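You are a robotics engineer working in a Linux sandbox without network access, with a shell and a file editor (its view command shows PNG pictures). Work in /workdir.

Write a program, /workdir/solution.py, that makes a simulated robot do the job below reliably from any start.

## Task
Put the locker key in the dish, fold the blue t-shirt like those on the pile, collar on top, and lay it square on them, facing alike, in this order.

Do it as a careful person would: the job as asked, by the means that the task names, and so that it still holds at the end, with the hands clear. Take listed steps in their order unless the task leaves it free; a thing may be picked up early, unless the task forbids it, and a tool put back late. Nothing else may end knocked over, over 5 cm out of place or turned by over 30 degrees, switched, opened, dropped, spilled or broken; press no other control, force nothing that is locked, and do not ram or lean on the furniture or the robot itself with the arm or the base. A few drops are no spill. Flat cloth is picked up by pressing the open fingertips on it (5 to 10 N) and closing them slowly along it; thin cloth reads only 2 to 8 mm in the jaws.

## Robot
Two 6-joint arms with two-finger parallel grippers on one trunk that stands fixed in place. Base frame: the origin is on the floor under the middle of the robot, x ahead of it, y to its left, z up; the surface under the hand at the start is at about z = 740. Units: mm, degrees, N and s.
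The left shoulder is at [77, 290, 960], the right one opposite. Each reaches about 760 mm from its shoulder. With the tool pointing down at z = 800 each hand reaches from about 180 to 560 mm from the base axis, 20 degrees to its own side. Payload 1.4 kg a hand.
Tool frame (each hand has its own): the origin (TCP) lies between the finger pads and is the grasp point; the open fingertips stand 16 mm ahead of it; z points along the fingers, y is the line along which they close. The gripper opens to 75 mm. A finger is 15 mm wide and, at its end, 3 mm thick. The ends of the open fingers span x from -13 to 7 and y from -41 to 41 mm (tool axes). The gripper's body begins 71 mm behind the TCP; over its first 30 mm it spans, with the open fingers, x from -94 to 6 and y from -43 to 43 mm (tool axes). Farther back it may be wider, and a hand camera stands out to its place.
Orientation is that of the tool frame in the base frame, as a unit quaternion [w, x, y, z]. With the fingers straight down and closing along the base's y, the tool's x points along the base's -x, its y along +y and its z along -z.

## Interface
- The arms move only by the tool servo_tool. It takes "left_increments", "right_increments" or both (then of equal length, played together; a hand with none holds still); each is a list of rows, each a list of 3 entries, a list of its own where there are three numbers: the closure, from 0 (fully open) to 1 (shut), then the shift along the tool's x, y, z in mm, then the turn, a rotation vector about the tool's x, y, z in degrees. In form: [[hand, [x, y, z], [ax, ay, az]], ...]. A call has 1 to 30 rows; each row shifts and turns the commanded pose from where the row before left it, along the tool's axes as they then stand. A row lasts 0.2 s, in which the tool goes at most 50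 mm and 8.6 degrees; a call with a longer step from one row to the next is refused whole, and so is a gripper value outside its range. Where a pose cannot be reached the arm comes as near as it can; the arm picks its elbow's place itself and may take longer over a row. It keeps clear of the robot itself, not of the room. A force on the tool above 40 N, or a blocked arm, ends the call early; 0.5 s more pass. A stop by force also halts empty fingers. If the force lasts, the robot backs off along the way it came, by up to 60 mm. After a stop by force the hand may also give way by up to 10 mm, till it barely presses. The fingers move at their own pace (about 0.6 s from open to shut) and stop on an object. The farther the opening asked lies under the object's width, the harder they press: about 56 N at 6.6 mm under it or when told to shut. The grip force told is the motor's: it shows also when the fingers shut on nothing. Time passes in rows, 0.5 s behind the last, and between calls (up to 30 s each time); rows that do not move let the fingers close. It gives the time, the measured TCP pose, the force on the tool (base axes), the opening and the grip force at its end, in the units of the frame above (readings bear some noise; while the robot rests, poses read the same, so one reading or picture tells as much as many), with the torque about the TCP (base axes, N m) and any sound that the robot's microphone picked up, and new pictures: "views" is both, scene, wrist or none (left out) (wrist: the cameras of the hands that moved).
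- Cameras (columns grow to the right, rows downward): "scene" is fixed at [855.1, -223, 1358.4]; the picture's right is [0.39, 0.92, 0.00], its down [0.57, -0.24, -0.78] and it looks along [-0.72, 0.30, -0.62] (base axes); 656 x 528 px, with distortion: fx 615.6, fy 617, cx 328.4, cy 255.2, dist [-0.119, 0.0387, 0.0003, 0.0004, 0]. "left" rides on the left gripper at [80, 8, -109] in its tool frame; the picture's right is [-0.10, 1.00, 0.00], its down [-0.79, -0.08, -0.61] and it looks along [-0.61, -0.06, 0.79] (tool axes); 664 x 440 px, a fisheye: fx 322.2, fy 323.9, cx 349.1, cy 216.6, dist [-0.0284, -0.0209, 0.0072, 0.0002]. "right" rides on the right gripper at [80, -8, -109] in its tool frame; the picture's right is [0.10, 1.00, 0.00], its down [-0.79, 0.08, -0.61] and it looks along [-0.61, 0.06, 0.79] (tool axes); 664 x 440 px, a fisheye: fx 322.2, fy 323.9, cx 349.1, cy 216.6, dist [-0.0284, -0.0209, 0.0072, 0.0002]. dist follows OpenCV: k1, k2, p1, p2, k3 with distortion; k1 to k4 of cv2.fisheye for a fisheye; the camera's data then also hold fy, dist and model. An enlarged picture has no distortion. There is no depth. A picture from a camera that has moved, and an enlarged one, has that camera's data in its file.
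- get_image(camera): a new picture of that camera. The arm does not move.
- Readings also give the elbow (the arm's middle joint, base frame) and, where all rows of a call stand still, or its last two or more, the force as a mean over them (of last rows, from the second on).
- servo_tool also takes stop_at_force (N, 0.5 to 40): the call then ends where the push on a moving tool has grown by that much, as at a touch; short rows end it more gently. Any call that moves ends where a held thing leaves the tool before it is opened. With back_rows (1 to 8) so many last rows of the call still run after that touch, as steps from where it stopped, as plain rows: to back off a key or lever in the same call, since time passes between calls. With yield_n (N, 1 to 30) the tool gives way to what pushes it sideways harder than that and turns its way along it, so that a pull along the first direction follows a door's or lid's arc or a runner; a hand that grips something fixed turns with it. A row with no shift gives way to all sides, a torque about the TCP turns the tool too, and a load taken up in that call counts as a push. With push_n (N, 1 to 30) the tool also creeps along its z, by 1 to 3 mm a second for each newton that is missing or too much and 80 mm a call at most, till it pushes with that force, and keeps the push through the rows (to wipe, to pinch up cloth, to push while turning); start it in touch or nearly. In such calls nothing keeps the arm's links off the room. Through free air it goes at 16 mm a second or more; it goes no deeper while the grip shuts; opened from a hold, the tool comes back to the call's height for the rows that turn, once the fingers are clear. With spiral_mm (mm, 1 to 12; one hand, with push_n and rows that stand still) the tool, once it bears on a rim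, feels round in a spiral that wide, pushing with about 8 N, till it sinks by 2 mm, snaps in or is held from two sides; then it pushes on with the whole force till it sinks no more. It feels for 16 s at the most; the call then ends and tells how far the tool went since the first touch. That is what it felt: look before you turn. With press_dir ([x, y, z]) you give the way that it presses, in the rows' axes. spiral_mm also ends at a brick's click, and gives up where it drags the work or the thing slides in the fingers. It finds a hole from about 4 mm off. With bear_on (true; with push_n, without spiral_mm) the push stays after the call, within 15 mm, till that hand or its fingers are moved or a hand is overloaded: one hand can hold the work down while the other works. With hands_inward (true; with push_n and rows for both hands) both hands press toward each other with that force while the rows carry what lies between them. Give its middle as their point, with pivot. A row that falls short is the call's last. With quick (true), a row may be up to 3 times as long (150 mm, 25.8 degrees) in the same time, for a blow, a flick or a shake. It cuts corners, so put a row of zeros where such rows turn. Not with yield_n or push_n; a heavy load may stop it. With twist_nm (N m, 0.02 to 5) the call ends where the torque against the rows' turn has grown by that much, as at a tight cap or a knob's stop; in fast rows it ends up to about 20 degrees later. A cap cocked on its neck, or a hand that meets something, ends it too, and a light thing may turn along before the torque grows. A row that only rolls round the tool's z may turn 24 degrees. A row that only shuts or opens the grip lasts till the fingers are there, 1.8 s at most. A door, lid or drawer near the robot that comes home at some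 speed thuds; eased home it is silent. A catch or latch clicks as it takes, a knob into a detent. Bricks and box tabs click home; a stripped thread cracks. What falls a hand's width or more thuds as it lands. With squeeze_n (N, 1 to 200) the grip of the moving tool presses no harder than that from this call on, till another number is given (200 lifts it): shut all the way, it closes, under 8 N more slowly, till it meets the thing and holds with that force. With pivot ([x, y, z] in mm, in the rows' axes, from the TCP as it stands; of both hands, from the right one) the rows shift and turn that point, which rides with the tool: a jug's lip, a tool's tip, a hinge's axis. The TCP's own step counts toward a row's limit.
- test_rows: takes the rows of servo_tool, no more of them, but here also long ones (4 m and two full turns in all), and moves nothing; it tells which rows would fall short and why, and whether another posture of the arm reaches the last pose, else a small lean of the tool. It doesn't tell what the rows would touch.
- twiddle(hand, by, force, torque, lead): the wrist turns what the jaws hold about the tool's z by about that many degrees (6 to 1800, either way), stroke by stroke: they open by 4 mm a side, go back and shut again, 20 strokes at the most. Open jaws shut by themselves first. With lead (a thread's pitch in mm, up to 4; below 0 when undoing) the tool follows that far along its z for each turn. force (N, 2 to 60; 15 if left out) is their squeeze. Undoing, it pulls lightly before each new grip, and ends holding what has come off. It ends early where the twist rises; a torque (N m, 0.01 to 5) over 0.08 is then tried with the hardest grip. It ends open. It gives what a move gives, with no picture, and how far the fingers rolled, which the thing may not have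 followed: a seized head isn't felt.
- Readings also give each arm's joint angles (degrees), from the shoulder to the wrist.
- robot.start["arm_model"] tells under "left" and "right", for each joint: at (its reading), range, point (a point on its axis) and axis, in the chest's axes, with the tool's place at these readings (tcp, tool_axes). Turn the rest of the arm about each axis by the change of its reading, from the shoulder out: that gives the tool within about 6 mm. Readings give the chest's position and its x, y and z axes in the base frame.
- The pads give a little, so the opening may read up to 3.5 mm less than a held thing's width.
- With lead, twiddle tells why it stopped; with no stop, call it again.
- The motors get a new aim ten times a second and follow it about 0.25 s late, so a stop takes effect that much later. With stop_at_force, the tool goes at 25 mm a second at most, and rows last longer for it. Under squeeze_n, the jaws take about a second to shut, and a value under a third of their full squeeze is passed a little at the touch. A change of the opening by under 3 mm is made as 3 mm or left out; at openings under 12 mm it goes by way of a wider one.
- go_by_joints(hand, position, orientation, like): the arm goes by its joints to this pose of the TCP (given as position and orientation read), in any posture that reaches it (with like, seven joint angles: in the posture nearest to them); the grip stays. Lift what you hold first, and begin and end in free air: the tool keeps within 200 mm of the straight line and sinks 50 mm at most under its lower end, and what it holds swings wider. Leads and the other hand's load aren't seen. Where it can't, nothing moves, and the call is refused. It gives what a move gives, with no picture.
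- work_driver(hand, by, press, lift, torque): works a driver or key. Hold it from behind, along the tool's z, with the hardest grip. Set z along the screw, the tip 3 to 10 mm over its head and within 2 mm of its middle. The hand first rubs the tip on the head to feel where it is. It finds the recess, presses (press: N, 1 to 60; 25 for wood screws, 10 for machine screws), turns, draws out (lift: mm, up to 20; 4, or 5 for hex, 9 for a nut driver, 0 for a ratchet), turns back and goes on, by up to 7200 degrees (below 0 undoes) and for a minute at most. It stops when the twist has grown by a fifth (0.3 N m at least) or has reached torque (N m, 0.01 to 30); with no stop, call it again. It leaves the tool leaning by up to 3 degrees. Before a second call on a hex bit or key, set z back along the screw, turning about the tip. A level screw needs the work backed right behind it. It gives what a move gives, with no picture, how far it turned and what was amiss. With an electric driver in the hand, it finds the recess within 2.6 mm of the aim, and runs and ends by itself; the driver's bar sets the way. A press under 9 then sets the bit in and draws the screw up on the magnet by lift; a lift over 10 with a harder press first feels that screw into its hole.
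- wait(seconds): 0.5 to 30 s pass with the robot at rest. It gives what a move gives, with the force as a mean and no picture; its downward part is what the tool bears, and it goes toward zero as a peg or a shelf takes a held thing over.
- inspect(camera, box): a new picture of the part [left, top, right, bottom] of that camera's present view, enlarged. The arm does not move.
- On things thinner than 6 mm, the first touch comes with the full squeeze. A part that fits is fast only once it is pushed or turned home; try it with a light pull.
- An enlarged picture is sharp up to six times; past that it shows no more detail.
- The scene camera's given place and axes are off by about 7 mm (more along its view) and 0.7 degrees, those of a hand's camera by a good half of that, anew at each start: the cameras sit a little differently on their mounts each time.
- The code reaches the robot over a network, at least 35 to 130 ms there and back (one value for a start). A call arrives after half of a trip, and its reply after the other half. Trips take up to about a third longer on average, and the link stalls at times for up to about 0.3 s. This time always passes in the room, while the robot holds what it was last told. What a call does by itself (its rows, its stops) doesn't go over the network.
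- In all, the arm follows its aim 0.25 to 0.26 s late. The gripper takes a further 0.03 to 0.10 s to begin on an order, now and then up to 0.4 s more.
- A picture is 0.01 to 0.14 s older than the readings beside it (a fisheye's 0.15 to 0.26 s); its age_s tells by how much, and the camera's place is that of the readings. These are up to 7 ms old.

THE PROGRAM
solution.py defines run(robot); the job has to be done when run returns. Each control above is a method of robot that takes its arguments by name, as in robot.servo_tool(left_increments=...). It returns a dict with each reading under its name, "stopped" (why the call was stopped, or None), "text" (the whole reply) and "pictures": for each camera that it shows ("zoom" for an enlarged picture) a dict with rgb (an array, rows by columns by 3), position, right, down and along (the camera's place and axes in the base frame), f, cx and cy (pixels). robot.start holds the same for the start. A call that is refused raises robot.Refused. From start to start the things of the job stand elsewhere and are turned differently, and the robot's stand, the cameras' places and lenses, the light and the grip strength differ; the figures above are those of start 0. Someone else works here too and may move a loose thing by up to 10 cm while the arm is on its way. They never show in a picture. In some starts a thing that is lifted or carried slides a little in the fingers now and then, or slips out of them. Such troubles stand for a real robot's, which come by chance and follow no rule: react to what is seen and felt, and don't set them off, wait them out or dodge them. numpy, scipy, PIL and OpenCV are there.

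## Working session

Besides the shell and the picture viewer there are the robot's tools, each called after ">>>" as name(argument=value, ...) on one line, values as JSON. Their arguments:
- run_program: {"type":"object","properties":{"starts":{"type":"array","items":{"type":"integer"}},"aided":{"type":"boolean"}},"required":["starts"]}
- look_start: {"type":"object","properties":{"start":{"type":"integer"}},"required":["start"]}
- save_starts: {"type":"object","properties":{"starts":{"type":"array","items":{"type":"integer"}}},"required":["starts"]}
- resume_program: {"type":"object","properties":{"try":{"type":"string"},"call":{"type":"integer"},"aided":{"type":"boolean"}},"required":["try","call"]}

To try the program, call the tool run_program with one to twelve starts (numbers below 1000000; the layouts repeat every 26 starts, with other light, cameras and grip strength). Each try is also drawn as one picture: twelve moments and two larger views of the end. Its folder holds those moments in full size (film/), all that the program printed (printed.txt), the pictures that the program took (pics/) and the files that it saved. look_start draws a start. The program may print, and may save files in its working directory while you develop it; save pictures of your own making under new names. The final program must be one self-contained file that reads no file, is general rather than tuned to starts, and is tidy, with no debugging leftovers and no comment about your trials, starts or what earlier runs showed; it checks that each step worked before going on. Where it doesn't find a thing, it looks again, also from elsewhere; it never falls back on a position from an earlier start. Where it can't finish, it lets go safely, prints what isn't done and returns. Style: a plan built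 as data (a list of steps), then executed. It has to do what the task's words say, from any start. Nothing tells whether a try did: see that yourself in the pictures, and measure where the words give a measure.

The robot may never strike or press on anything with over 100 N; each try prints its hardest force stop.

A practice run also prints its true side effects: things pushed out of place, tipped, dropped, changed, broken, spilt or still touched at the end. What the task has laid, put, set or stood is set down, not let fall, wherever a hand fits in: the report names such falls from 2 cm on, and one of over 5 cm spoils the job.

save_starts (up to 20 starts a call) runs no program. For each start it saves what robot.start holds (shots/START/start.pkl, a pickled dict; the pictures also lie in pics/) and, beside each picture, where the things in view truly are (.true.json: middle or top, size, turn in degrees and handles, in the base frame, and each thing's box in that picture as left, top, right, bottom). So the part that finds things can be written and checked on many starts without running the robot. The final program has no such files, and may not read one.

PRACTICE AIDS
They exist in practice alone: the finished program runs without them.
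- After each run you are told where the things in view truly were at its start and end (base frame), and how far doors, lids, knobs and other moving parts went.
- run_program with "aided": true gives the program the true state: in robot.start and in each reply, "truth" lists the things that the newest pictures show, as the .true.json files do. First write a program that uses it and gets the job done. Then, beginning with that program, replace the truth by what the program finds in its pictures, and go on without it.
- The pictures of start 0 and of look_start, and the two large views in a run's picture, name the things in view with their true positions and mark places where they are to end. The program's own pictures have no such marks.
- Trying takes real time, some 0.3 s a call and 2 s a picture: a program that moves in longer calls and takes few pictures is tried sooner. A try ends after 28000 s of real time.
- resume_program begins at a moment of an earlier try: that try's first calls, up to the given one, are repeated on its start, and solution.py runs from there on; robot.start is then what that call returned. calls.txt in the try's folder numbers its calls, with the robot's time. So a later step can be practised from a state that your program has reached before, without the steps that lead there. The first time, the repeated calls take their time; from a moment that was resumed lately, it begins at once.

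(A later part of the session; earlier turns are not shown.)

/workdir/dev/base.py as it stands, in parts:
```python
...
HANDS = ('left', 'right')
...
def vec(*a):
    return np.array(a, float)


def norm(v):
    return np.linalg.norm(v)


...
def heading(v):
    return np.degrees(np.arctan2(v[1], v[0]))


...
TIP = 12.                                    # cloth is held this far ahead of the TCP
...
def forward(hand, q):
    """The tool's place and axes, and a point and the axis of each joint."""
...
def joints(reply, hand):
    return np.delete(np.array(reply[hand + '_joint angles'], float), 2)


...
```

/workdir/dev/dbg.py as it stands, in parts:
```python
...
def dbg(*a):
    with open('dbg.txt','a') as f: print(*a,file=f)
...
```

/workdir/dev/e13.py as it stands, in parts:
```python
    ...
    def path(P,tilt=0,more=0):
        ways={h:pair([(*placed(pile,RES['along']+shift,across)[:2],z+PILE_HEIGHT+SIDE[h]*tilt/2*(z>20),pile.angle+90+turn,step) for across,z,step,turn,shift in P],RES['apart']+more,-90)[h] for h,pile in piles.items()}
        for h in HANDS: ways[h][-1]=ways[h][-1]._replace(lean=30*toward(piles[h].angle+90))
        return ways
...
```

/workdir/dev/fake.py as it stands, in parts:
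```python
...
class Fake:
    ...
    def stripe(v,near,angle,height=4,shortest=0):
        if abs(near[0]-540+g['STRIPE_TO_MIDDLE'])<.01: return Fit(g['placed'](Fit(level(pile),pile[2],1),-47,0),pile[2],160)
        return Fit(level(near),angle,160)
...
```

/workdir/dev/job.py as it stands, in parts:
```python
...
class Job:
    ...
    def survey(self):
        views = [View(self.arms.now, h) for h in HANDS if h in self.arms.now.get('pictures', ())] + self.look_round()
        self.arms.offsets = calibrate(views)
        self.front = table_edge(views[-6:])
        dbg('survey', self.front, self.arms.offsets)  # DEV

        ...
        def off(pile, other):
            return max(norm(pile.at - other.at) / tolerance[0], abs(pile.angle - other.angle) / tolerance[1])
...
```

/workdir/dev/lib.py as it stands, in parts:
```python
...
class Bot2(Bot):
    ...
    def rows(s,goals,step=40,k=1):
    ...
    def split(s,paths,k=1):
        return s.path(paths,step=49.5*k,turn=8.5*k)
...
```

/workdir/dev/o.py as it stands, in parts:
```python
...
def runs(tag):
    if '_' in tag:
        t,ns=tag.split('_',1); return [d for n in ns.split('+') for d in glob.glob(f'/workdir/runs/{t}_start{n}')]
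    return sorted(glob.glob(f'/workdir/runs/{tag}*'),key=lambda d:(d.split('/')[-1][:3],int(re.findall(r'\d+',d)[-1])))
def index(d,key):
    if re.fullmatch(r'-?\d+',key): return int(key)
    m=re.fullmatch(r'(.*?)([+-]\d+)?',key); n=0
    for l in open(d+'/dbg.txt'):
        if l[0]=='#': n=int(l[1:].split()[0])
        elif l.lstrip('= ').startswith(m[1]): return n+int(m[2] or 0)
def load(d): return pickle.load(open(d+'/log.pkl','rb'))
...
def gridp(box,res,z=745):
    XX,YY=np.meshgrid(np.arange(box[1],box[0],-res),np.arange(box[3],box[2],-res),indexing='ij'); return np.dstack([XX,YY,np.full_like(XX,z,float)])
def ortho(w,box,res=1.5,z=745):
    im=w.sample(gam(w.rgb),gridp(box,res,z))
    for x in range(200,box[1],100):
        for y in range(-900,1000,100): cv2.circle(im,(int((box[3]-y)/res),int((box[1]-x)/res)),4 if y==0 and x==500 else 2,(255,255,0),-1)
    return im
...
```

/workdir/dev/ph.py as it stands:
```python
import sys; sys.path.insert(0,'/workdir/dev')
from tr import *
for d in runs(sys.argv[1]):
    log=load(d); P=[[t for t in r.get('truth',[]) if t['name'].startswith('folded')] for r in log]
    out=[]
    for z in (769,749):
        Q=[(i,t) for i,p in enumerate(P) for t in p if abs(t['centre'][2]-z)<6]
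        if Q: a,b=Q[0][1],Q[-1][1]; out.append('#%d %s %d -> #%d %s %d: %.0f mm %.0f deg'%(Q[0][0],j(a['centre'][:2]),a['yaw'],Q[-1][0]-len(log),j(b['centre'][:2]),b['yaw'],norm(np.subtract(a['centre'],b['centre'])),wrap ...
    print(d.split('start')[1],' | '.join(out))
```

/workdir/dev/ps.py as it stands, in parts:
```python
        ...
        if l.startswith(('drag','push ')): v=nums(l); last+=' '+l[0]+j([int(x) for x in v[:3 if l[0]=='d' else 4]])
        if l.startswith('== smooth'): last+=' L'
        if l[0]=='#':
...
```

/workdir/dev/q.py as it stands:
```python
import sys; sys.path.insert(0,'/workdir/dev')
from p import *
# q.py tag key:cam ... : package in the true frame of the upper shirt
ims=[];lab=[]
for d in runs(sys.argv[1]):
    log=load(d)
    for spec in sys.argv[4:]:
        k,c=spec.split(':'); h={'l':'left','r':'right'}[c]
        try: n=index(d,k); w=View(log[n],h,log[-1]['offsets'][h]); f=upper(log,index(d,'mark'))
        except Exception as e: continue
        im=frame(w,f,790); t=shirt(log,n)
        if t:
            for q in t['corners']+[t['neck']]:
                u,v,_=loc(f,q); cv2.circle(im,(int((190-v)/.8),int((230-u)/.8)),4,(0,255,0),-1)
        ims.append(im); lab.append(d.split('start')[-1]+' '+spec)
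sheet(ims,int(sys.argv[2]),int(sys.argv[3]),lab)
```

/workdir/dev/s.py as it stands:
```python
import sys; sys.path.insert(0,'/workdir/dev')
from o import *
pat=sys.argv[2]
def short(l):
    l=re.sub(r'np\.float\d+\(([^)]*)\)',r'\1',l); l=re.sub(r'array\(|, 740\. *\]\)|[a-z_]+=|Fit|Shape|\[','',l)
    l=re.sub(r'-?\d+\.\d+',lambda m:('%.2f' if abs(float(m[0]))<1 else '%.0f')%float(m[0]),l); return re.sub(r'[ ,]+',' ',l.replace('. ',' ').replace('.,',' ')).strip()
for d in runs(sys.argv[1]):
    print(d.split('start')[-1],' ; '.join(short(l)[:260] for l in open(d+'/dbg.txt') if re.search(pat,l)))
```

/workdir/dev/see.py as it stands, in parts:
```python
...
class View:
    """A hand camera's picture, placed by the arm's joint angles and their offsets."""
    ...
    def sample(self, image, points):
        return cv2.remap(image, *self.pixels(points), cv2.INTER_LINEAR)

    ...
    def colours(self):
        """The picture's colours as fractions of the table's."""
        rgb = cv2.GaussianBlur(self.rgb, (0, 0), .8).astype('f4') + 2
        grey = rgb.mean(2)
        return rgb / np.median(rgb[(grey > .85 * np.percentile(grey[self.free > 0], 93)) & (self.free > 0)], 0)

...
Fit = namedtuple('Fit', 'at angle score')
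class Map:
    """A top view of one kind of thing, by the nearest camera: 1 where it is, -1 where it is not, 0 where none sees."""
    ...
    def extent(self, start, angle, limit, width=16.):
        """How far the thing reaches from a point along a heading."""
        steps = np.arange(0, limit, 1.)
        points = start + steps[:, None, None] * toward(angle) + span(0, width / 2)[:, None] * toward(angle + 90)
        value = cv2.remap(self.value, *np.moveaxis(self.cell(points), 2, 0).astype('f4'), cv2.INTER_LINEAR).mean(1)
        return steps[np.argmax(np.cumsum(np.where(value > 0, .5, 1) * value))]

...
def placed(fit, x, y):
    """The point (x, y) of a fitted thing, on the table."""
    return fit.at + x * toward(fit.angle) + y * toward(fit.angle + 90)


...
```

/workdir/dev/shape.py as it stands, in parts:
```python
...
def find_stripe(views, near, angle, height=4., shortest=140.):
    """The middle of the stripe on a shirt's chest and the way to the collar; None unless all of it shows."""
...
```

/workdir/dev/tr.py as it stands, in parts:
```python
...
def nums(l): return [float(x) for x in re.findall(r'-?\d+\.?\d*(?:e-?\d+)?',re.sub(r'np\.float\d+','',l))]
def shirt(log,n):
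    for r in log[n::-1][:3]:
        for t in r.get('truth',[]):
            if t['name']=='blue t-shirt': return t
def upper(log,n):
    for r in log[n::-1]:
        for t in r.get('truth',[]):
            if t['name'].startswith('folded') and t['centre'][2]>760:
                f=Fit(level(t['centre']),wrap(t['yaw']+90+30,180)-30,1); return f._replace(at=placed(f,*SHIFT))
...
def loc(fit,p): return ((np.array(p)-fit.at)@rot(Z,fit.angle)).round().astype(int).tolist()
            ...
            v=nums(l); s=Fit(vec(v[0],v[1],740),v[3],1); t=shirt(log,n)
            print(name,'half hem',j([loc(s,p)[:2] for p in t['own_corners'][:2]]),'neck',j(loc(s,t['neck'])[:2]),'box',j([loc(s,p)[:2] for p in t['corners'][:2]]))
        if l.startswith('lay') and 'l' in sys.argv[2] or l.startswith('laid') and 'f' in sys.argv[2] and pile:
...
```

```bash
cd /workdir; python3 dev/tr.py 037 f | grep -v laid0; python3 dev/s.py 037 'TROUBLE|STOP|UNREACH|^inward|^reach|^test' | cut -c1-300; python3 dev/pl.py 037 | cut -d' ' -f1,4-; python3 dev/ph.py 037 | sed 's/#[^:]*://g'; python3 dev/q.py 037 6 330 'label:r'
```

```text
1251 laid -198,118 -193,-146 144,-131 145,134 | neck 163,7,41 | top 52 hem 45,55
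1252 laid -158,134 -167,-130 148,-139 165,130 | neck 164,-12,44 | top 51 hem 132,119
1253 laid -175,136 -166,-131 152,-142 142,141 | neck 162,-4,41 | top 60 hem 116,120
1256 laid -173,151 -167,-142 149,-135 142,133 | neck 154,-2,41 | top 53 hem 119,107
1258 laid -158,166 -178,-132 131,-142 169,142 | neck 152,-10,47 | top 39 hem 158,125
1260 laid -130,158 -160,-128 148,-126 151,109 | neck 154,-4,44 | top 60 hem 79,117
1262 laid -159,156 -183,-127 139,-144 162,129 | neck 156,-28,53 | top 41 hem 145,125
1263 laid -175,118 -179,-146 138,-143 154,130 | neck 164,-16,41 | top 58 hem 123,94
1268 laid -169,132 -169,-127 139,-137 145,133 | neck 159,-1,41 | top 47 hem 117,99
1249 reach 148 185 -5 ; inward 15 ; TROUBLE the left hand has no cloth ; reach 144 177 -7 ; inward 11 ; TROUBLE the left hand has no cloth
1251 reach 153 182 -3 ; inward 10 ; test right hand would fall short: row 1 2 3 4 (row 1: joint 6 at its end (1 is at the shoulder); short by 414 mm and 170 degrees; another posture of ; test right hand would fall short: row 1 2 3 4 (row 1: joint 6 at its end (1 is at the shoulder); short by 397 mm 
1252 reach 131 193 -5 ; inward 15 ; test right hand would fall short: row 1 2 3 4 (row 1: joint 6 at its end (1 is at the shoulder); short by 376 mm and 172 degrees; another posture of ; test right hand would fall short: row 1 2 3 4 (row 1: joint 6 at its end (1 is at the shoulder); short by 374 mm 
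1253 reach 128 188 -7 ; inward -9 ; TROUBLE a part of the shirt sticks out ; TROUBLE a part of the shirt sticks out
1256 reach 134 193 -5 ; inward 11
1257 reach 136 188 -8 ; inward -14 ; TROUBLE the left hand has no cloth ; reach 134 194 -8 ; inward -14 ; TROUBLE the left hand has no cloth
1258 reach 128 182 -2 ; inward 14 ; test right hand would fall short: row 1 (row 1: joint 4 at its end (1 is at the shoulder); short by 176 mm and 72 degrees; another posture of the arm r ; test right hand would fall short: row 1 (row 1: joint 4 at its end (1 is at the shoulder); short by 152 mm and
1260 reach 124 197 -6 ; inward 7 ; TROUBLE a part of the shirt sticks out ; TROUBLE a part of the shirt sticks out ; test right hand would fall short: row 1 2 3 4 (row 1: joint 6 at its end (1 is at the shoulder); short by 399 mm and 173 degrees; another posture of ; test right hand would fall short
1262 reach 128 184 -1 ; inward 16 ; test left hand would fall short: row 1 (row 1: the arm would meet the other arm; short by 7 mm and 0.00 degrees; another posture of the arm reaches the la ; test right hand would fall short: row 1 2 3 4 (row 1: joint 6 at its end (1 is at the shoulder); short by 4
1263 test right hand would fall short: row 3 4 (row 3: the arm would meet the robot's body; short by 50 mm and 1 degrees; no clear posture reaches the last ; reach 140 189 -2 ; inward 8 ; test left hand would fall short: row 1 (row 1: the arm would meet the other arm; short by 16 mm and 1 degrees; a
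1268 UNREACH 370 -113 1104])] ; reach 128 186 -7 ; inward -2 ; test right hand would fall short: row 1 2 3 4 (row 1: joint 6 at its end (1 is at the shoulder); short by 386 mm and 173 degrees; another posture of
1270 TROUBLE the shirt does not lie doubled chest up ; TROUBLE the shirt does not lie doubled chest up
1251 A 5,-154,11 B 264,-141,9 len 260 read+-5 cmd+14 dz 4 gaps [5.7, 6.1] [4.9, 3.8] ch -3,14,-3,26 cr -6 neck 354,2 hem 276,242
1252 A -4,-141,14 B 278,-131,9 len 283 read+2 cmd+16 dz 8 gaps [9.0, 7.8] [4.8, 4.5] ch -5,14,-5,28 cr -8 neck 322,-2 hem 310,269
1253 A 2,-147,9 B 294,-143,9 len 292 read+-3 cmd+31 dz 7 gaps [4.4, 5.5] [3.6, 5.1] ch -7,14,-7,32 cr -6 neck 340,-11 hem 304,310
1256 A 4,-133,9 B 280,-123,11 len 276 read+-10 cmd+37 dz -5 gaps [5.6, 6.2] [4.6, 5.2] ch -5,14,-5,32 cr -6 neck 331,11 hem 316,271
1258 A 12,-141,8 B 300,-122,11 len 288 read+-4 cmd+27 dz -2 gaps [4.2, 8.2] [3.7, 4.6] ch -2,14,-2,34 cr -6 neck 326,12 hem 332,315
1260 A 5,-145,11 B 292,-139,12 len 287 read+-6 cmd+7 dz 1 gaps [7.8, 4.2] [3.6, 4.1] ch -6,14,-6,32 cr -7 neck 322,-5 hem 321,285
1262 A 1,-136,10 B 303,-110,12 len 304 read+-1 cmd+35 dz 11 gaps [7.6, 5.0] [4.0, 5.0] ch -1,25,-1,40 cr -5 neck 325,8 hem 319,304
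1263 A 13,-156,9 B 275,-139,11 len 263 read+14 cmd+26 dz 5 gaps [6.1, 8.7] [5.7, 4.2] ch -2,25,-2,32 cr -4 neck 344,1 hem 300,304
1268 A 17,-144,9 B 300,-143,11 len 283 read+-6 cmd+26 dz 8 gaps [7.4, 7.1] [3.7, 4.0] ch -7,14,-7,32 cr -5 neck 335,-13 hem 309,313
1249  9 mm 4 deg |  3 mm 4 deg
1251  23 mm -6 deg |  38 mm -13 deg
1252  28 mm -10 deg |  24 mm -16 deg
1253  7 mm -7 deg |  22 mm -11 deg
1256  20 mm -5 deg |  14 mm -10 deg
1257  12 mm 2 deg |  13 mm 2 deg
1258  43 mm 0 deg |  21 mm -3 deg
1260  24 mm -2 deg |  18 mm -4 deg
1262  13 mm 0 deg |  12 mm -4 deg
1263  27 mm -13 deg |  21 mm -13 deg
1268  15 mm -2 deg |  23 mm -6 deg
1270  6 mm 0 deg |  5 mm 1 deg
```

View /workdir/view/s.png

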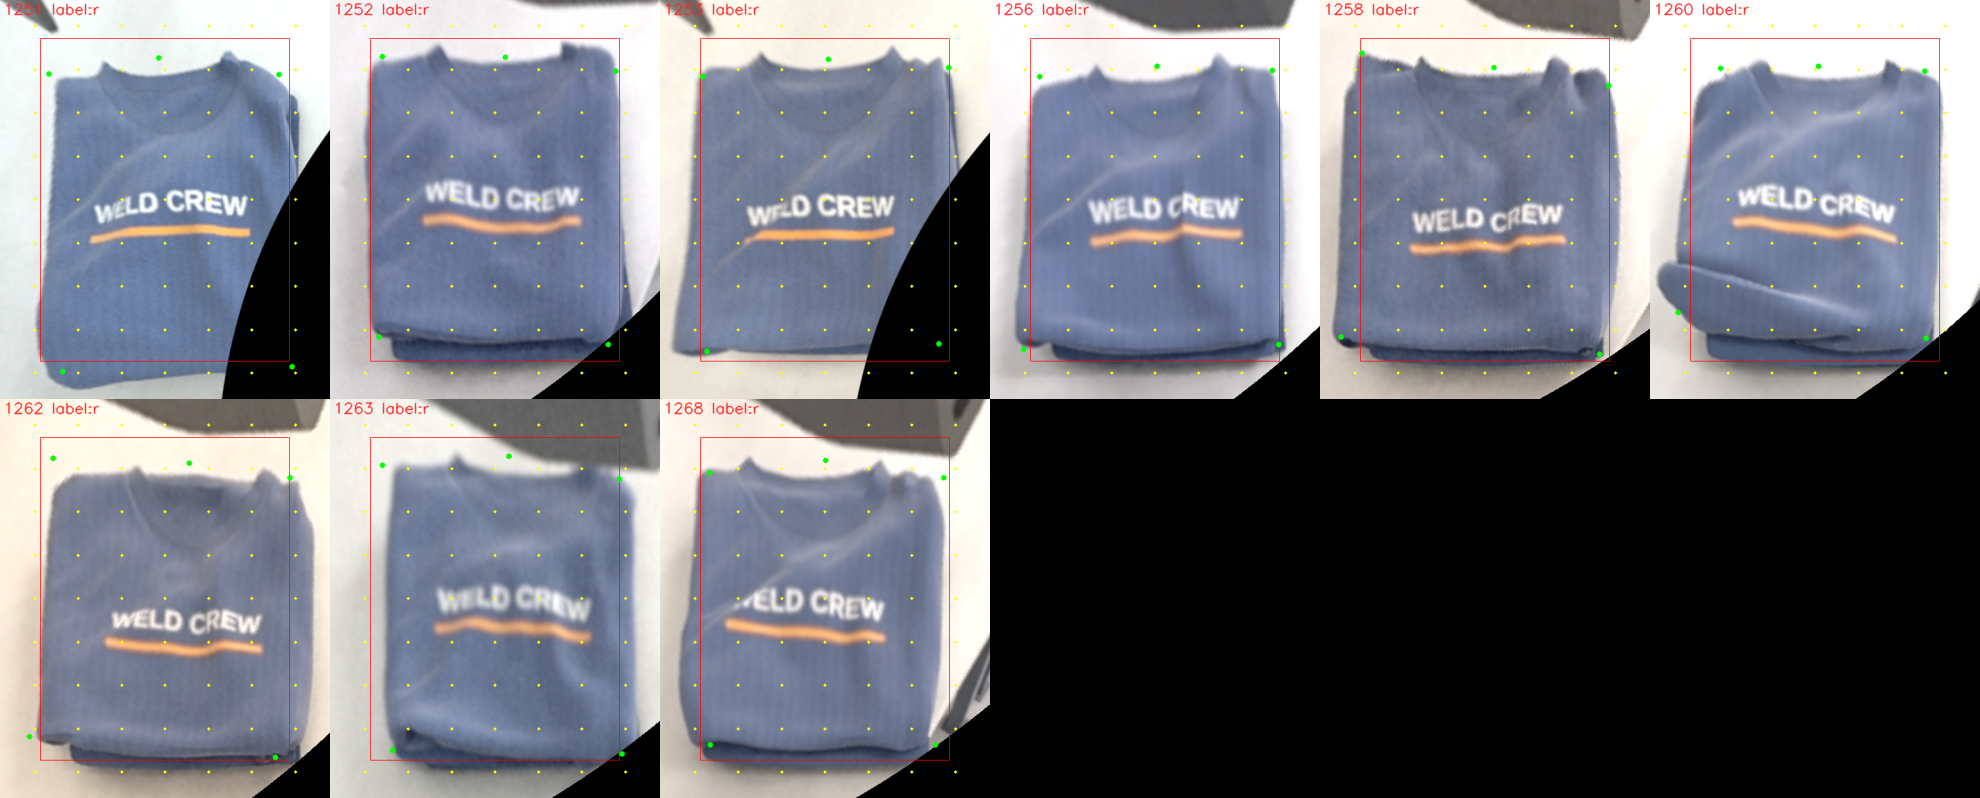

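```bash
cd /workdir; for s in 1249 1257; do awk '/== fold_onto/{f=1} f' runs/037_start$s/dbg.txt | sed 's/np.float64//g; s/array//g; s/\([0-9]\.[0-9]\)[0-9]*/\1/g' | grep -A12 "^half" | head -13 | cut -c1-170; grep ^survey runs/037_start$s/dbg.txt | cut -c1-20; done;  awk '/== fold_in_half/{f=1} f' runs/037_start1270/dbg.txt | cut -c1-170 | head -16; python3 dev/o.py 037_1249+1257 4 450 "(250,800,-250,500)" half-0:l half-0:r close:l; cp view/s.png view/a.png; python3 dev/o.py 037_1270 4 450 "(250,800,-250,500)" flat:l flat:r TROUBLE:l TROUBLE:r; python3 -c "
import cv2,numpy as np; cv2.imwrite('/workdir/view/s.png',np.vstack([cv2.imread('/workdir/view/a.png'),cv2.imread('/workdir/view/s.png')]))"
```

```text
half Fit(at=([457.9, 124.5, 740. ]), angle=(-5.9), score=(165.9)) -8.0 0.8 146.0
#61 t=201.7 (5s) rl | l [379 155 992] e[0 3 0] F[-1  2 -1] g72.8 | r [545 -35 938] e[ 1 -3  3] F[-5 -3 -2] g74.8  
close Fit(at=([466.1, 119.9, 740. ]), angle=(-5.4), score=(176.9)) Fit(at=([672., 106., 740.]), angle=-4.9, score=0.6)
reach 148.5 185.0 -4.8
inward 14.8
choice [(-5, 14), (-5, 28)]
#62 t=204.3 (2s)  | l [316   4 828] e[-1 -3  6] F[0 1 0] g55.8 | r [573 -20 827] e[ 1 -2  6] F[-11  -6   0] g55.8  
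#63 t=207.7 (30s)  | l [307  18 743] e[ 1 -2  4] F[ 0 -1  1] g0.0 | r [578 -18 760] e[29 10 47] F[-8 -5  8] g4.8  
gaps [0.0, 4.8]
#64 t=209.1 (13s)  | l [313  11 780] e[-4  4 -6] F[-1  0 -1] g56.5 | r [578 -18 760] e[28 11 47] F[-6 -4  8] g4.8  
#65 t=212.3 (28s)  | l [304  21 738] e[ 0 -1  2] F[-1  2  1] g0.0 | r [578 -18 760] e[28 11 47] F[-5 -3  8] g4.8  
gaps [0.0, 4.8]
#66 t=213.7 (15s)  | l [315  10 781] e[-3  3 -6] F[-2  0 -2] g56.0 | r [578 -18 760] e[28 11 47] F[-5 -3 10] g4.8  
survey 318.0 {'left'
half Fit(at=([465.9, 124.9, 740. ]), angle=(-5.1), score=(166.8)) -4.0 0.8 137.0
#71 t=223.8 (5s) rl | l [375 152 995] e[0 1 2] F[-2  1  0] g73.4 | r [548 -38 922] e[ 3 -3 -2] F[3 1 1] g75.0  
close Fit(at=([465.2, 129. , 740. ]), angle=(-5.4), score=(174.9)) Fit(at=([676.,  94., 740.]), angle=-4.5, score=0.7)
reach 136.0 188.0 -7.8
inward -14.0
choice [(-8, 14), (-8, 32)]
#72 t=226.2 (3s)  | l [310  -2 828] e[-1 -1  6] F[0 0 2] g56.4 | r [587 -38 818] e[ 0 -1  4] F[4 2 0] g56.2  
#73 t=229.7 (29s)  | l [298  10 742] e[ 0 -2  4] F[-1  0  1] g0.0 | r [594 -35 755] e[33 13 50] F[ 5  3 10] g3.4  
gaps [0.0, 3.4]
#74 t=231.1 (14s)  | l [306   1 780] e[-5  3 -7] F[-1  0 -2] g56.2 | r [593 -35 755] e[32 13 50] F[ 1  1 10] g3.4  
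#75 t=234.3 (31s)  | l [297  13 739] e[ 1 -2  3] F[0 0 1] g0.0 | r [593 -35 755] e[32 13 50] F[ 1  1 10] g3.4  
gaps [0.0, 3.4]
#76 t=235.8 (14s)  | l [306   2 782] e[-4  3 -5] F[ 0  0 -2] g55.9 | r [593 -35 755] e[32 13 50] F[ 0  1 10] g3.4  
survey 328.0 {'left'
== fold_in_half
#50 t=151.3 (5s) rl | l [ 301  435 1257] e[0 0 1] F[0 1 0] g75.0 | r [ 307 -439 1265] e[ 1 -1  3] F[ 1 -1 -1] g75.0  
flat Fit(at=array([609.5, 162.8, 740. ]), angle=np.float64(6.36906309523622), score=np.float64(164.12543869539576)) {'left': np.float64(249.0), 'right': np.float64(197.0)
choice [(96, 0), (96, 6)]
#51 t=156.8 (4s)  | l [466 385 829] e[5 4 8] F[1 1 1] g45.0 | r [513 -25 824] e[ 0 -4  3] F[-2 -1  1] g45.0  
#52 t=160.1 (25s)  | l [463 383 757] e[14  1 16] F[1 2 7] g3.7 | r [518 -21 761] e[17  6 30] F[-3 -2  8] g2.8  
gaps [3.7, 2.8]
#53 t=163.2 (27s)  | l [ 507  365 1168] e[-3 -1  0] F[4 1 5] g3.4 | r [ 514  -79 1167] e[ 0  2 -6] F[3 3 2] g2.8  
#54 t=167.8 (45s)  | l [356 369 774] e[5 0 4] F[ 1 -1  2] g3.4 | r [318 -67 775] e[3 3 4] F[2 1 1] g2.8  
#55 t=172.5 (22s)  | l [361 367 897] e[ 3 -1 -2] F[ 2  0 -1] g32.2 | r [329 -70 896] e[ 4  1 -2] F[4 3 1] g32.5  
== fold_onto_pile
#56 t=178.8 (5s) r | l [360 367 897] e[ 3  0 -2] F[3 1 0] g32.2 | r [ 343  -88 1338] e[ 4 -1 -1] F[1 0 0] g74.7  
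pile (array([ 498.7, -337.8,  740. ]), np.float64(-60.1131270044238)) Fit(at=array([ 475.1, -297.3,  740. ]), angle=np.float64(-60.171851323678425), score=np.float64(165.
mark Fit(at=array([ 475.1, -297.3,  740. ]), angle=np.float64(-60.171851323678425), score=1)
#57 t=182.5 (5s) r | l [360 367 897] e[ 3  0 -2] F[1 0 0] g32.2 | r [ 460 -336  962] e[-1  0  1] F[-8  0 -4] g74.7  
sight Fit(at=array([ 470.6, -306.6,  740. ]), angle=np.float64(-59.24175150672073), score=np.float64(167.83710074316616))
```

View /workdir/view/s.png

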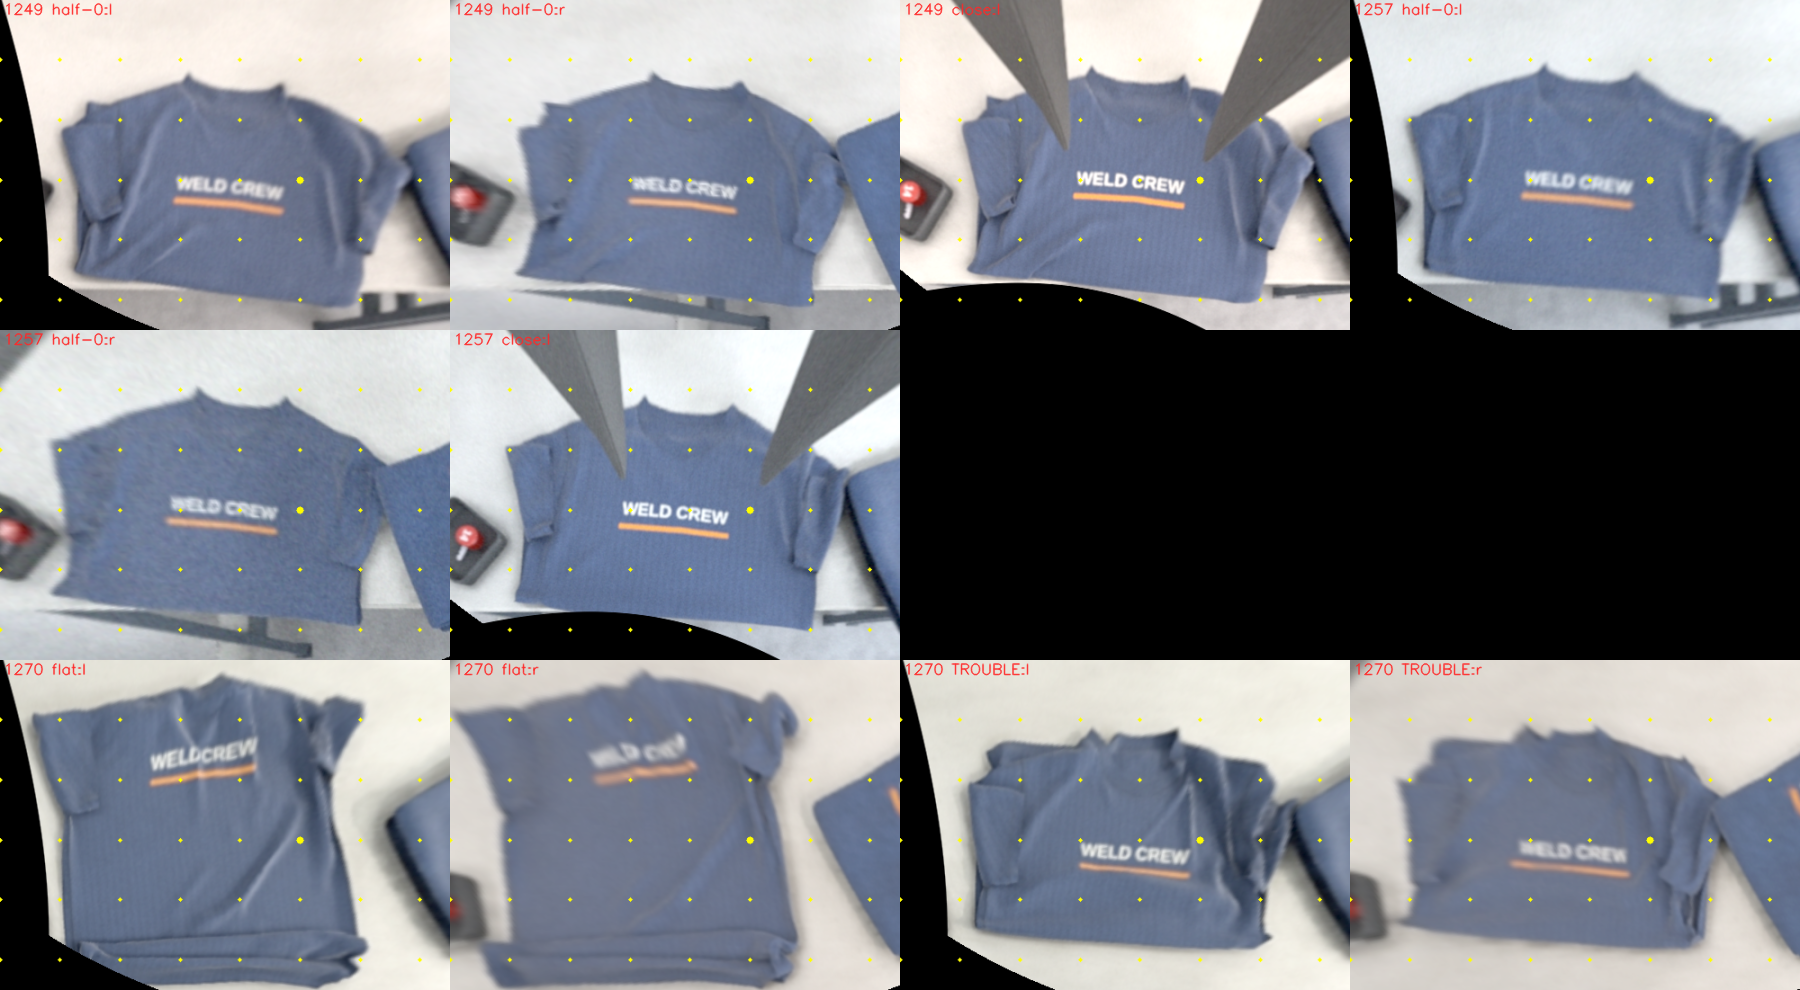

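```bash
cd /workdir; for t in 027 035 036 037; do python3 dev/s.py $t '^flat' | sed "s/'left': //; s/'right': //; s/flat//" | tr '\n' '|'; echo; done; python3 - <<'E'
import sys; sys.path.insert(0,'/workdir/dev')
from tr import *
d=runs('037_1270')[0]; log=load(d); n=index(d,'TROUBLE'); off=log[-1]['offsets']
V=[View(log[n],h,off[h]) for h in HANDS]
for vs in (V,V[:1],V[1:]): print(find_stripe(vs,vec(456,129,0),-5,8.,10.))
for w in V:
    P=np.array([[468.,y,748] for y in range(20,200,20)]); print(np.round(w.sample(w.colours(),P[None]-vec(0,0,0))[0],2).tolist())
ims=[np.hstack([ortho(w,(400,550,-50,300),.5,748),np.dstack([w.sample(w.stripe().astype('u1')*255,gridp((400,550,-50,300),.5,748))]*3)]) for w in V]
cv2.imwrite('/workdir/view/s.png',np.vstack(ims)[...,::-1])
E
```

```text
625  (600 120 5 176) {260 204}|652  (600 130 7 173) {254 199}|680  (598 157 8 167) {239 215}|707  (592 140 6 160) {240 215}|734  (599 149 7 163) {240 228}|762  (600 153 5 158) {244 217}|790  (609 144 7 173) {248 219}|818  (598 127 6 170) {253 202}|846  (619 137 6 166) {248 217}|873  (623 161 8 172) {258 213}|902  (600 132 6 157) {249 230}|929  (600 151 7 167) {241 220}|
956  (603 129 4 167) {247 193}|985  (613 146 7 164) {242 210}|994  (608 142 5 168) {239 225}|1022  (602 165 5 163) {233 232}|1055 |1084  (603 156 3 157) {211 217}|1092  (619 134 4 169) {247 202}|1121  (582 132 1 166) {233 218}|1151  (619 150 6 158) {239 216}|1179  (585 149 5 174) {240 229}|1207  (617 127 3 167) {247 216}|1235  (605 133 2 166) {237 231}|
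1248  (590 122 4 165) {243 203}|1250  (599 134 5 178) {246 225}|1252 |1254  (608 151 4 164) {232 227}|1256  (614 151 4 166) {234 237}|1258  (579 136 2 160) {229 228}|1260  (623 163 7 169) {242 217}|1262  (608 133 4 159) {244 240}|1263 |1266  (639 143 5 171) {243 213}|1268  (603 134 3 164) {238 214}|1270  (618 139 4 159) {235 220}|
1249  (599 141 3 170) {238 223}|1251  (589 142 5 165) {233 215}|1252  (617 140 4 165) {232 210}|1253  (590 159 8 173) {240 221}|1256  (601 137 3 166) {232 229}|1257  (554 133 2 166) {237 220}|1258  (613 138 3 160) {231 219}|1260  (615 146 5 173) {234 198}|1262  (625 144 5 161) {235 242}|1263  (607 136 3 157) {235 233}|1268  (601 143 6 163) {239 220}|1270  (610 163 6 164) {249 197}|
None
None
Fit(at=array([444.6,  67. , 740. ]), angle=np.float64(-6.48654293515915), score=np.float64(50.0866122772432))
[[0.3199999928474426, 0.36000001430511475, 0.46000000834465027], [0.8100000023841858, 0.8199999928474426, 0.8399999737739563], [0.6899999976158142, 0.7099999785423279, 0.75], [0.6299999952316284, 0.6499999761581421, 0.699999988079071], [0.699999988079071, 0.7200000286102295, 0.7799999713897705], [0.4099999964237213, 0.44999998807907104, 0.5400000214576721], [0.6200000047683716, 0.6399999856948853, 0.699999988079071], [0.5400000214576721, 0.5699999928474426, 0.6499999761581421], [0.36000001430511475, 0.38999998569488525, 0.49000000953674316]]
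[[0.25999999046325684, 0.3100000023841858, 0.4300000071525574], [0.5600000023841858, 0.5799999833106995, 0.6200000047683716], [0.5099999904632568, 0.5299999713897705, 0.5699999928474426], [0.5899999737739563, 0.6100000143051147, 0.6499999761581421], [0.5, 0.5199999809265137, 0.5899999737739563], [0.3499999940395355, 0.38999998569488525, 0.4699999988079071], [0.47999998927116394, 0.5, 0.5600000023841858], [0.41999998688697815, 0.4399999976158142, 0.5099999904632568], [0.3700000047683716, 0.3799999952316284, 0.46000000834465027]]
```

View /workdir/view/s.png

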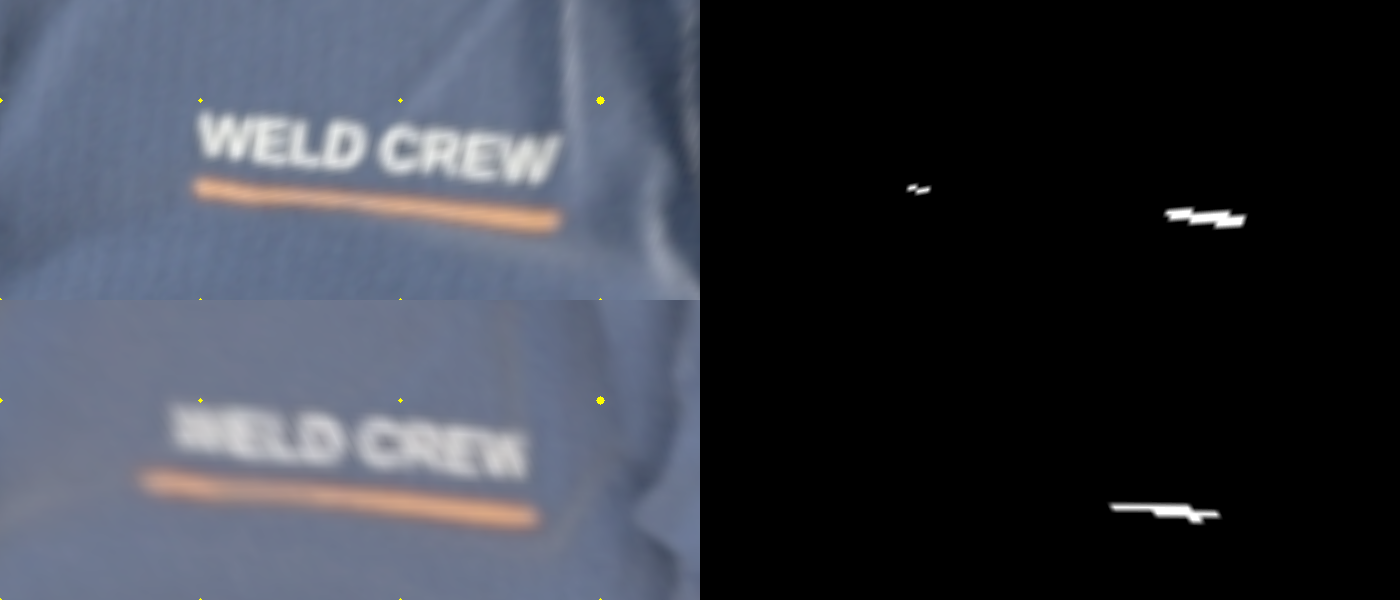

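```bash
cd /workdir; cat > dev/st.py <<'E'
import sys; sys.path.insert(0,'/workdir/dev')
from tr import *
def new(self):
    r,g,b=np.moveaxis(self.colours(),2,0)
    return (r-b>TH)&(r>1.2*b)&(g-b>.2*(r-b))
old=View.stripe; rows={}
for tag in sys.argv[1].split(','):
  for d in runs(tag):
    log=load(d); off=log[-1]['offsets']; laid=0
    for l in open(d+'/dbg.txt'):
        if l[0]=='#':
            n=int(l[1:].split()[0])
            if n<len(log) and log[n].get('pictures'): m=n
        if l.startswith('== smooth'): laid=1
        k=l.split()[0]
        if k in('flat','half','sight','pile','close') and 'Fit' in l:
            v=nums(l[l.index('Fit'):]); h={'flat':4,'half':8,'close':8}.get(k,39+30*laid)
            V=[View(log[m],hh,off[hh]) for hh in HANDS if hh in log[m]['pictures']][:1 if k=='close' else 2]
            out=[]
            for TH in (0,.12,.2):
                View.stripe=new if TH else old
                s=find_stripe(V,vec(v[0],v[1],740),v[3],h,10.)
                out+=[s.score,norm(s.at[:2]-v[:2]),s.angle-v[3]] if s else [0,0,0]
            rows.setdefault(k+str(laid),[]).append(out)
for k,r in rows.items():
    r=np.array(r); print(k,len(r))
    for i in range(3): print('   len',np.percentile(r[:,3*i],[0,5,50,95,100]),'shift',np.percentile(r[:,3*i+1],[50,95,100]),'ang',np.percentile(r[:,3*i+2],[0,5,50,95,100]))
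E
time python3 dev/st.py 035,036,037
```

```text
pile0 181
   len [159.3 161.  163.5 166.1 168.7] shift [0.  0.1 0.1] ang [0. 0. 0. 0. 0.]
   len [164.3 166.5 168.6 171.5 172.3] shift [0.5 1.2 2.1] ang [-0.2 -0.   0.2  0.4  0.6]
   len [164.4 166.5 168.4 171.1 172.4] shift [0.5 1.2 2.2] ang [-0.1 -0.   0.2  0.4  0.6]
flat0 33
   len [156.5 157.7 164.9 173.4 177.6] shift [0.  0.1 0.1] ang [-0.1  0.   0.6  1.4  1.5]
   len [164.1 165.2 171.2 178.5 183.2] shift [0.8 1.7 1.9] ang [-0.   0.1  0.7  1.4  1.9]
   len [163.  164.6 169.7 177.5 183.1] shift [0.8 1.9 2.6] ang [-0.   0.1  0.7  1.5  1.6]
sight0 72
   len [159.  164.1 169.5 176.7 179.1] shift [0.  0.1 0.1] ang [0. 0. 0. 0. 0.]
   len [161.8 167.2 172.5 180.7 183.5] shift [0.5 0.8 1.1] ang [-0.1 -0.   0.1  0.4  0.6]
   len [162.1 167.1 172.  180.3 181.2] shift [0.5 0.9 1.2] ang [-0.1 -0.   0.1  0.4  0.5]
half0 34
   len [161.4 162.9 169.5 173.3 173.8] shift [0.  0.1 0.1] ang [0. 0. 0. 0. 0.]
   len [168.2 170.1 174.9 178.2 178.5] shift [1.  1.9 2.3] ang [-0.2 -0.2 -0.1  0.2  0.3]
   len [164.6 167.1 174.4 177.1 178.5] shift [0.6 1.7 1.9] ang [-0.2 -0.1 -0.   0.1  0.2]
close0 34
   len [170.7 172.2 176.9 180.5 180.8] shift [0.  0.1 0.1] ang [0. 0. 0. 0. 0.]
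   len [172.  173.  178.3 182.1 182.4] shift [0.4 1.  1.2] ang [-0.2 -0.1 -0.   0.1  0.1]
   len [172.  173.  178.3 181.6 182.3] shift [0.4 0.9 1. ] ang [-0.2 -0.1 -0.   0.1  0.1]
pile1 237
   len [128.8 134.1 157.8 166.5 174.6] shift [0.  0.1 0.1] ang [0. 0. 0. 0. 0.]
   len [141.3 148.7 164.1 172.4 177.2] shift [ 1.   8.1 17. ] ang [-1.4 -0.4  0.1  0.8  3.2]
   len [140.1 146.  163.6 172.5 177.1] shift [ 1.   8.1 17.7] ang [-1.6 -0.4  0.1  0.8  3.2]
real	1m49.455s
user	1m30.412s
sys	0m18.534s
```

```bash
cd /workdir; cat > dev/rg3.py <<'E'
import sys; sys.path.insert(0,'/workdir/dev')
from tr import *
import os
def tipr(r,h,off):
    p,R=forward(h,joints(r,h)+off[h])[:2]; return p+TIP*R[:,2]
cache='/workdir/dev/rg3.pkl'; DB=pickle.load(open(cache,'rb')) if os.path.exists(cache) else {}
for tag in sys.argv[1].split(','):
  for d in runs(tag):
    key=d.split('/')[-1].replace('start','')
    if key in DB: continue
    log=load(d); D={}
    for l in open(d+'/dbg.txt'):
        if l[0]=='#': n=int(l[1:].split()[0])
        for k in ('half ','close','reach','gaps','laid0','laid ','mark','inward','flat'):
            if l.startswith(k): D[k.strip()]=nums(l); D['n'+k.strip()]=n
    if 'laid' not in D: continue
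    off=log[-1]['offsets']; f=upper(log,D['nmark']); t=shirt(log,D['nlaid']); c=np.array([loc(f,p)[:2] for p in t['corners']]); nk=loc(f,t['neck'])
    hv,cv=D['half'],D['close']; ax=Fit(vec(hv[0],hv[1],740),D['reach'][2],1)
    top=Map([View(log[D['nhalf']],h,off[h]) for h in HANDS],height=6.); back=D['reach'][0]
    e=lambda x,s:top.extent(placed(ax,x,0),ax.angle+90*s,380)
    th=shirt(log,D['nhalf']); hem=[loc(ax,p) for p in th['own_corners'][:2]]
    DB[key]=dict(RLx=c[0,0],RLy=c[0,1],RRx=c[1,0],RRy=c[1,1],FRx=c[2,0],FRy=c[2,1],FLx=c[3,0],FLy=c[3,1],nx=nk[0],ny=nk[1],top=t['top_z']-779,
       back=back,front=D['reach'][1],inward=D.get('inward',[0])[0],skew=heading(np.subtract(cv[5:7],cv[:2]))-hv[5],Lrear=e(30-back,1),Lmid=e(40,1),Lfore=e(110,1),Rrear=e(30-back,-1),Rmid=e(40,-1),hemL=hem[0][0],hemR=hem[1][0],hemLy=hem[0][1],hemRy=hem[1][1])
pickle.dump(DB,open(cache,'wb'))
PLEAT='027_734 027_762 027_873 035_1121 036_1258 036_1260 036_1262 036_1270 037_1260'.split()
K=[k for k in DB if k[:3] in sys.argv[1] and k not in PLEAT]; names=list(DB[K[0]]); M=np.array([[DB[k][n] for n in names] for k in K],float)
print(len(K),' '.join('%s %.0f±%.0f'%(n,m,s) for n,m,s in zip(names,M.mean(0),M.std(0))))
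F=names[11:]; tags=sorted({k[:3] for k in K}); T=np.array([[k[:3]==t for t in tags] for k in K],float)
for i,n in enumerate(names[:11]):
    sel=[]; y=M[:,i]; res=lambda s:(lambda A:(np.linalg.lstsq(A,y,rcond=None)[0],A))(np.c_[M[:,[names.index(x) for x in s]]-M[:,[names.index(x) for x in s]].mean(0),T])
    def sd(s): w,A=res(s); return np.sqrt(((y-A@w)**2).sum()/(len(y)-A.shape[1]))
    s0=sd([])
    for _ in range(3):
        b=min([x for x in F if x not in sel],key=lambda x:sd(sel+[x]))
        if sd(sel+[b])<.93*sd(sel): sel.append(b)
    w,_=res(sel); print(n,'sd %.1f>%.1f'%(s0,sd(sel)),dict(zip(sel,w.round(2).tolist())),'by run',w[len(sel):].round().tolist())
E
python3 dev/rg3.py 027,035,036,037
```

```text
33 RLx -174±14 RLy 130±13 RRx -172±8 RRy -137±7 FRx 143±7 FRy -142±7 FLx 150±10 FLy 136±8 nx 161±6 ny -8±7 top 50±6 back 132±8 front 186±6 inward 2±5 skew -1±4 Lrear 245±6 Lmid 269±7 Lfore 278±9 Rrear 234±10 Rmid 366±36 hemL 166±35 hemR 174±25 hemLy 253±24 hemRy -209±26
RLx sd 14.8>11.7 {'hemL': 0.31} by run [-170.0, -173.0, -175.0, -178.0]
RLy sd 11.4>10.1 {'back': -0.77} by run [119.0, 128.0, 134.0, 141.0]
RRx sd 7.9>6.7 {'Lmid': 0.61} by run [-169.0, -172.0, -173.0, -174.0]
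RRy sd 7.6>5.6 {'back': -0.69} by run [-139.0, -136.0, -137.0, -134.0]
FRx sd 7.0>5.6 {'Lrear': -0.71, 'Lmid': 0.35} by run [145.0, 143.0, 142.0, 141.0]
FRy sd 7.2>7.2 {} by run [-142.0, -143.0, -143.0, -139.0]
FLx sd 9.9>8.9 {'skew': 1.76} by run [155.0, 152.0, 141.0, 148.0]
FLy sd 7.0>7.0 {} by run [141.0, 132.0, 140.0, 134.0]
nx sd 5.1>4.2 {'back': 0.4} by run [162.0, 164.0, 159.0, 158.0]
ny sd 7.3>7.3 {} by run [-8.0, -9.0, -6.0, -8.0]
top sd 6.0>6.0 {} by run [49.0, 49.0, 51.0, 50.0]
```

```bash
cd /workdir; ls runs/037_start1253/ runs/037_start1253/film; python3 - <<'E'
import cv2,numpy as np,glob
ims=[]
for s in (1253,1263,1256,1251,1258,1268):
    f=sorted(glob.glob(f'/workdir/runs/037_start{s}/film/*'))
    im=cv2.imread(f'/workdir/runs/037_start{s}/film.png'); 
    print(im.shape,end=' ')
E
```

```text
runs/037_start1253/:
calls.txt
dbg.txt
film
film.png
log.pkl
pics
printed.txt
solution.py

runs/037_start1253/film:
00_0s.png
01_22s.png
02_50s.png
03_66s.png
04_87s.png
05_107s.png
06_146s.png
07_180s.png
08_215s.png
09_258s.png
10_324s.png
11_375s.png
(1000, 1280, 3) (1000, 1280, 3) (1000, 1280, 3) (1000, 1280, 3) (1000, 1280, 3) (1000, 1280, 3) 
```

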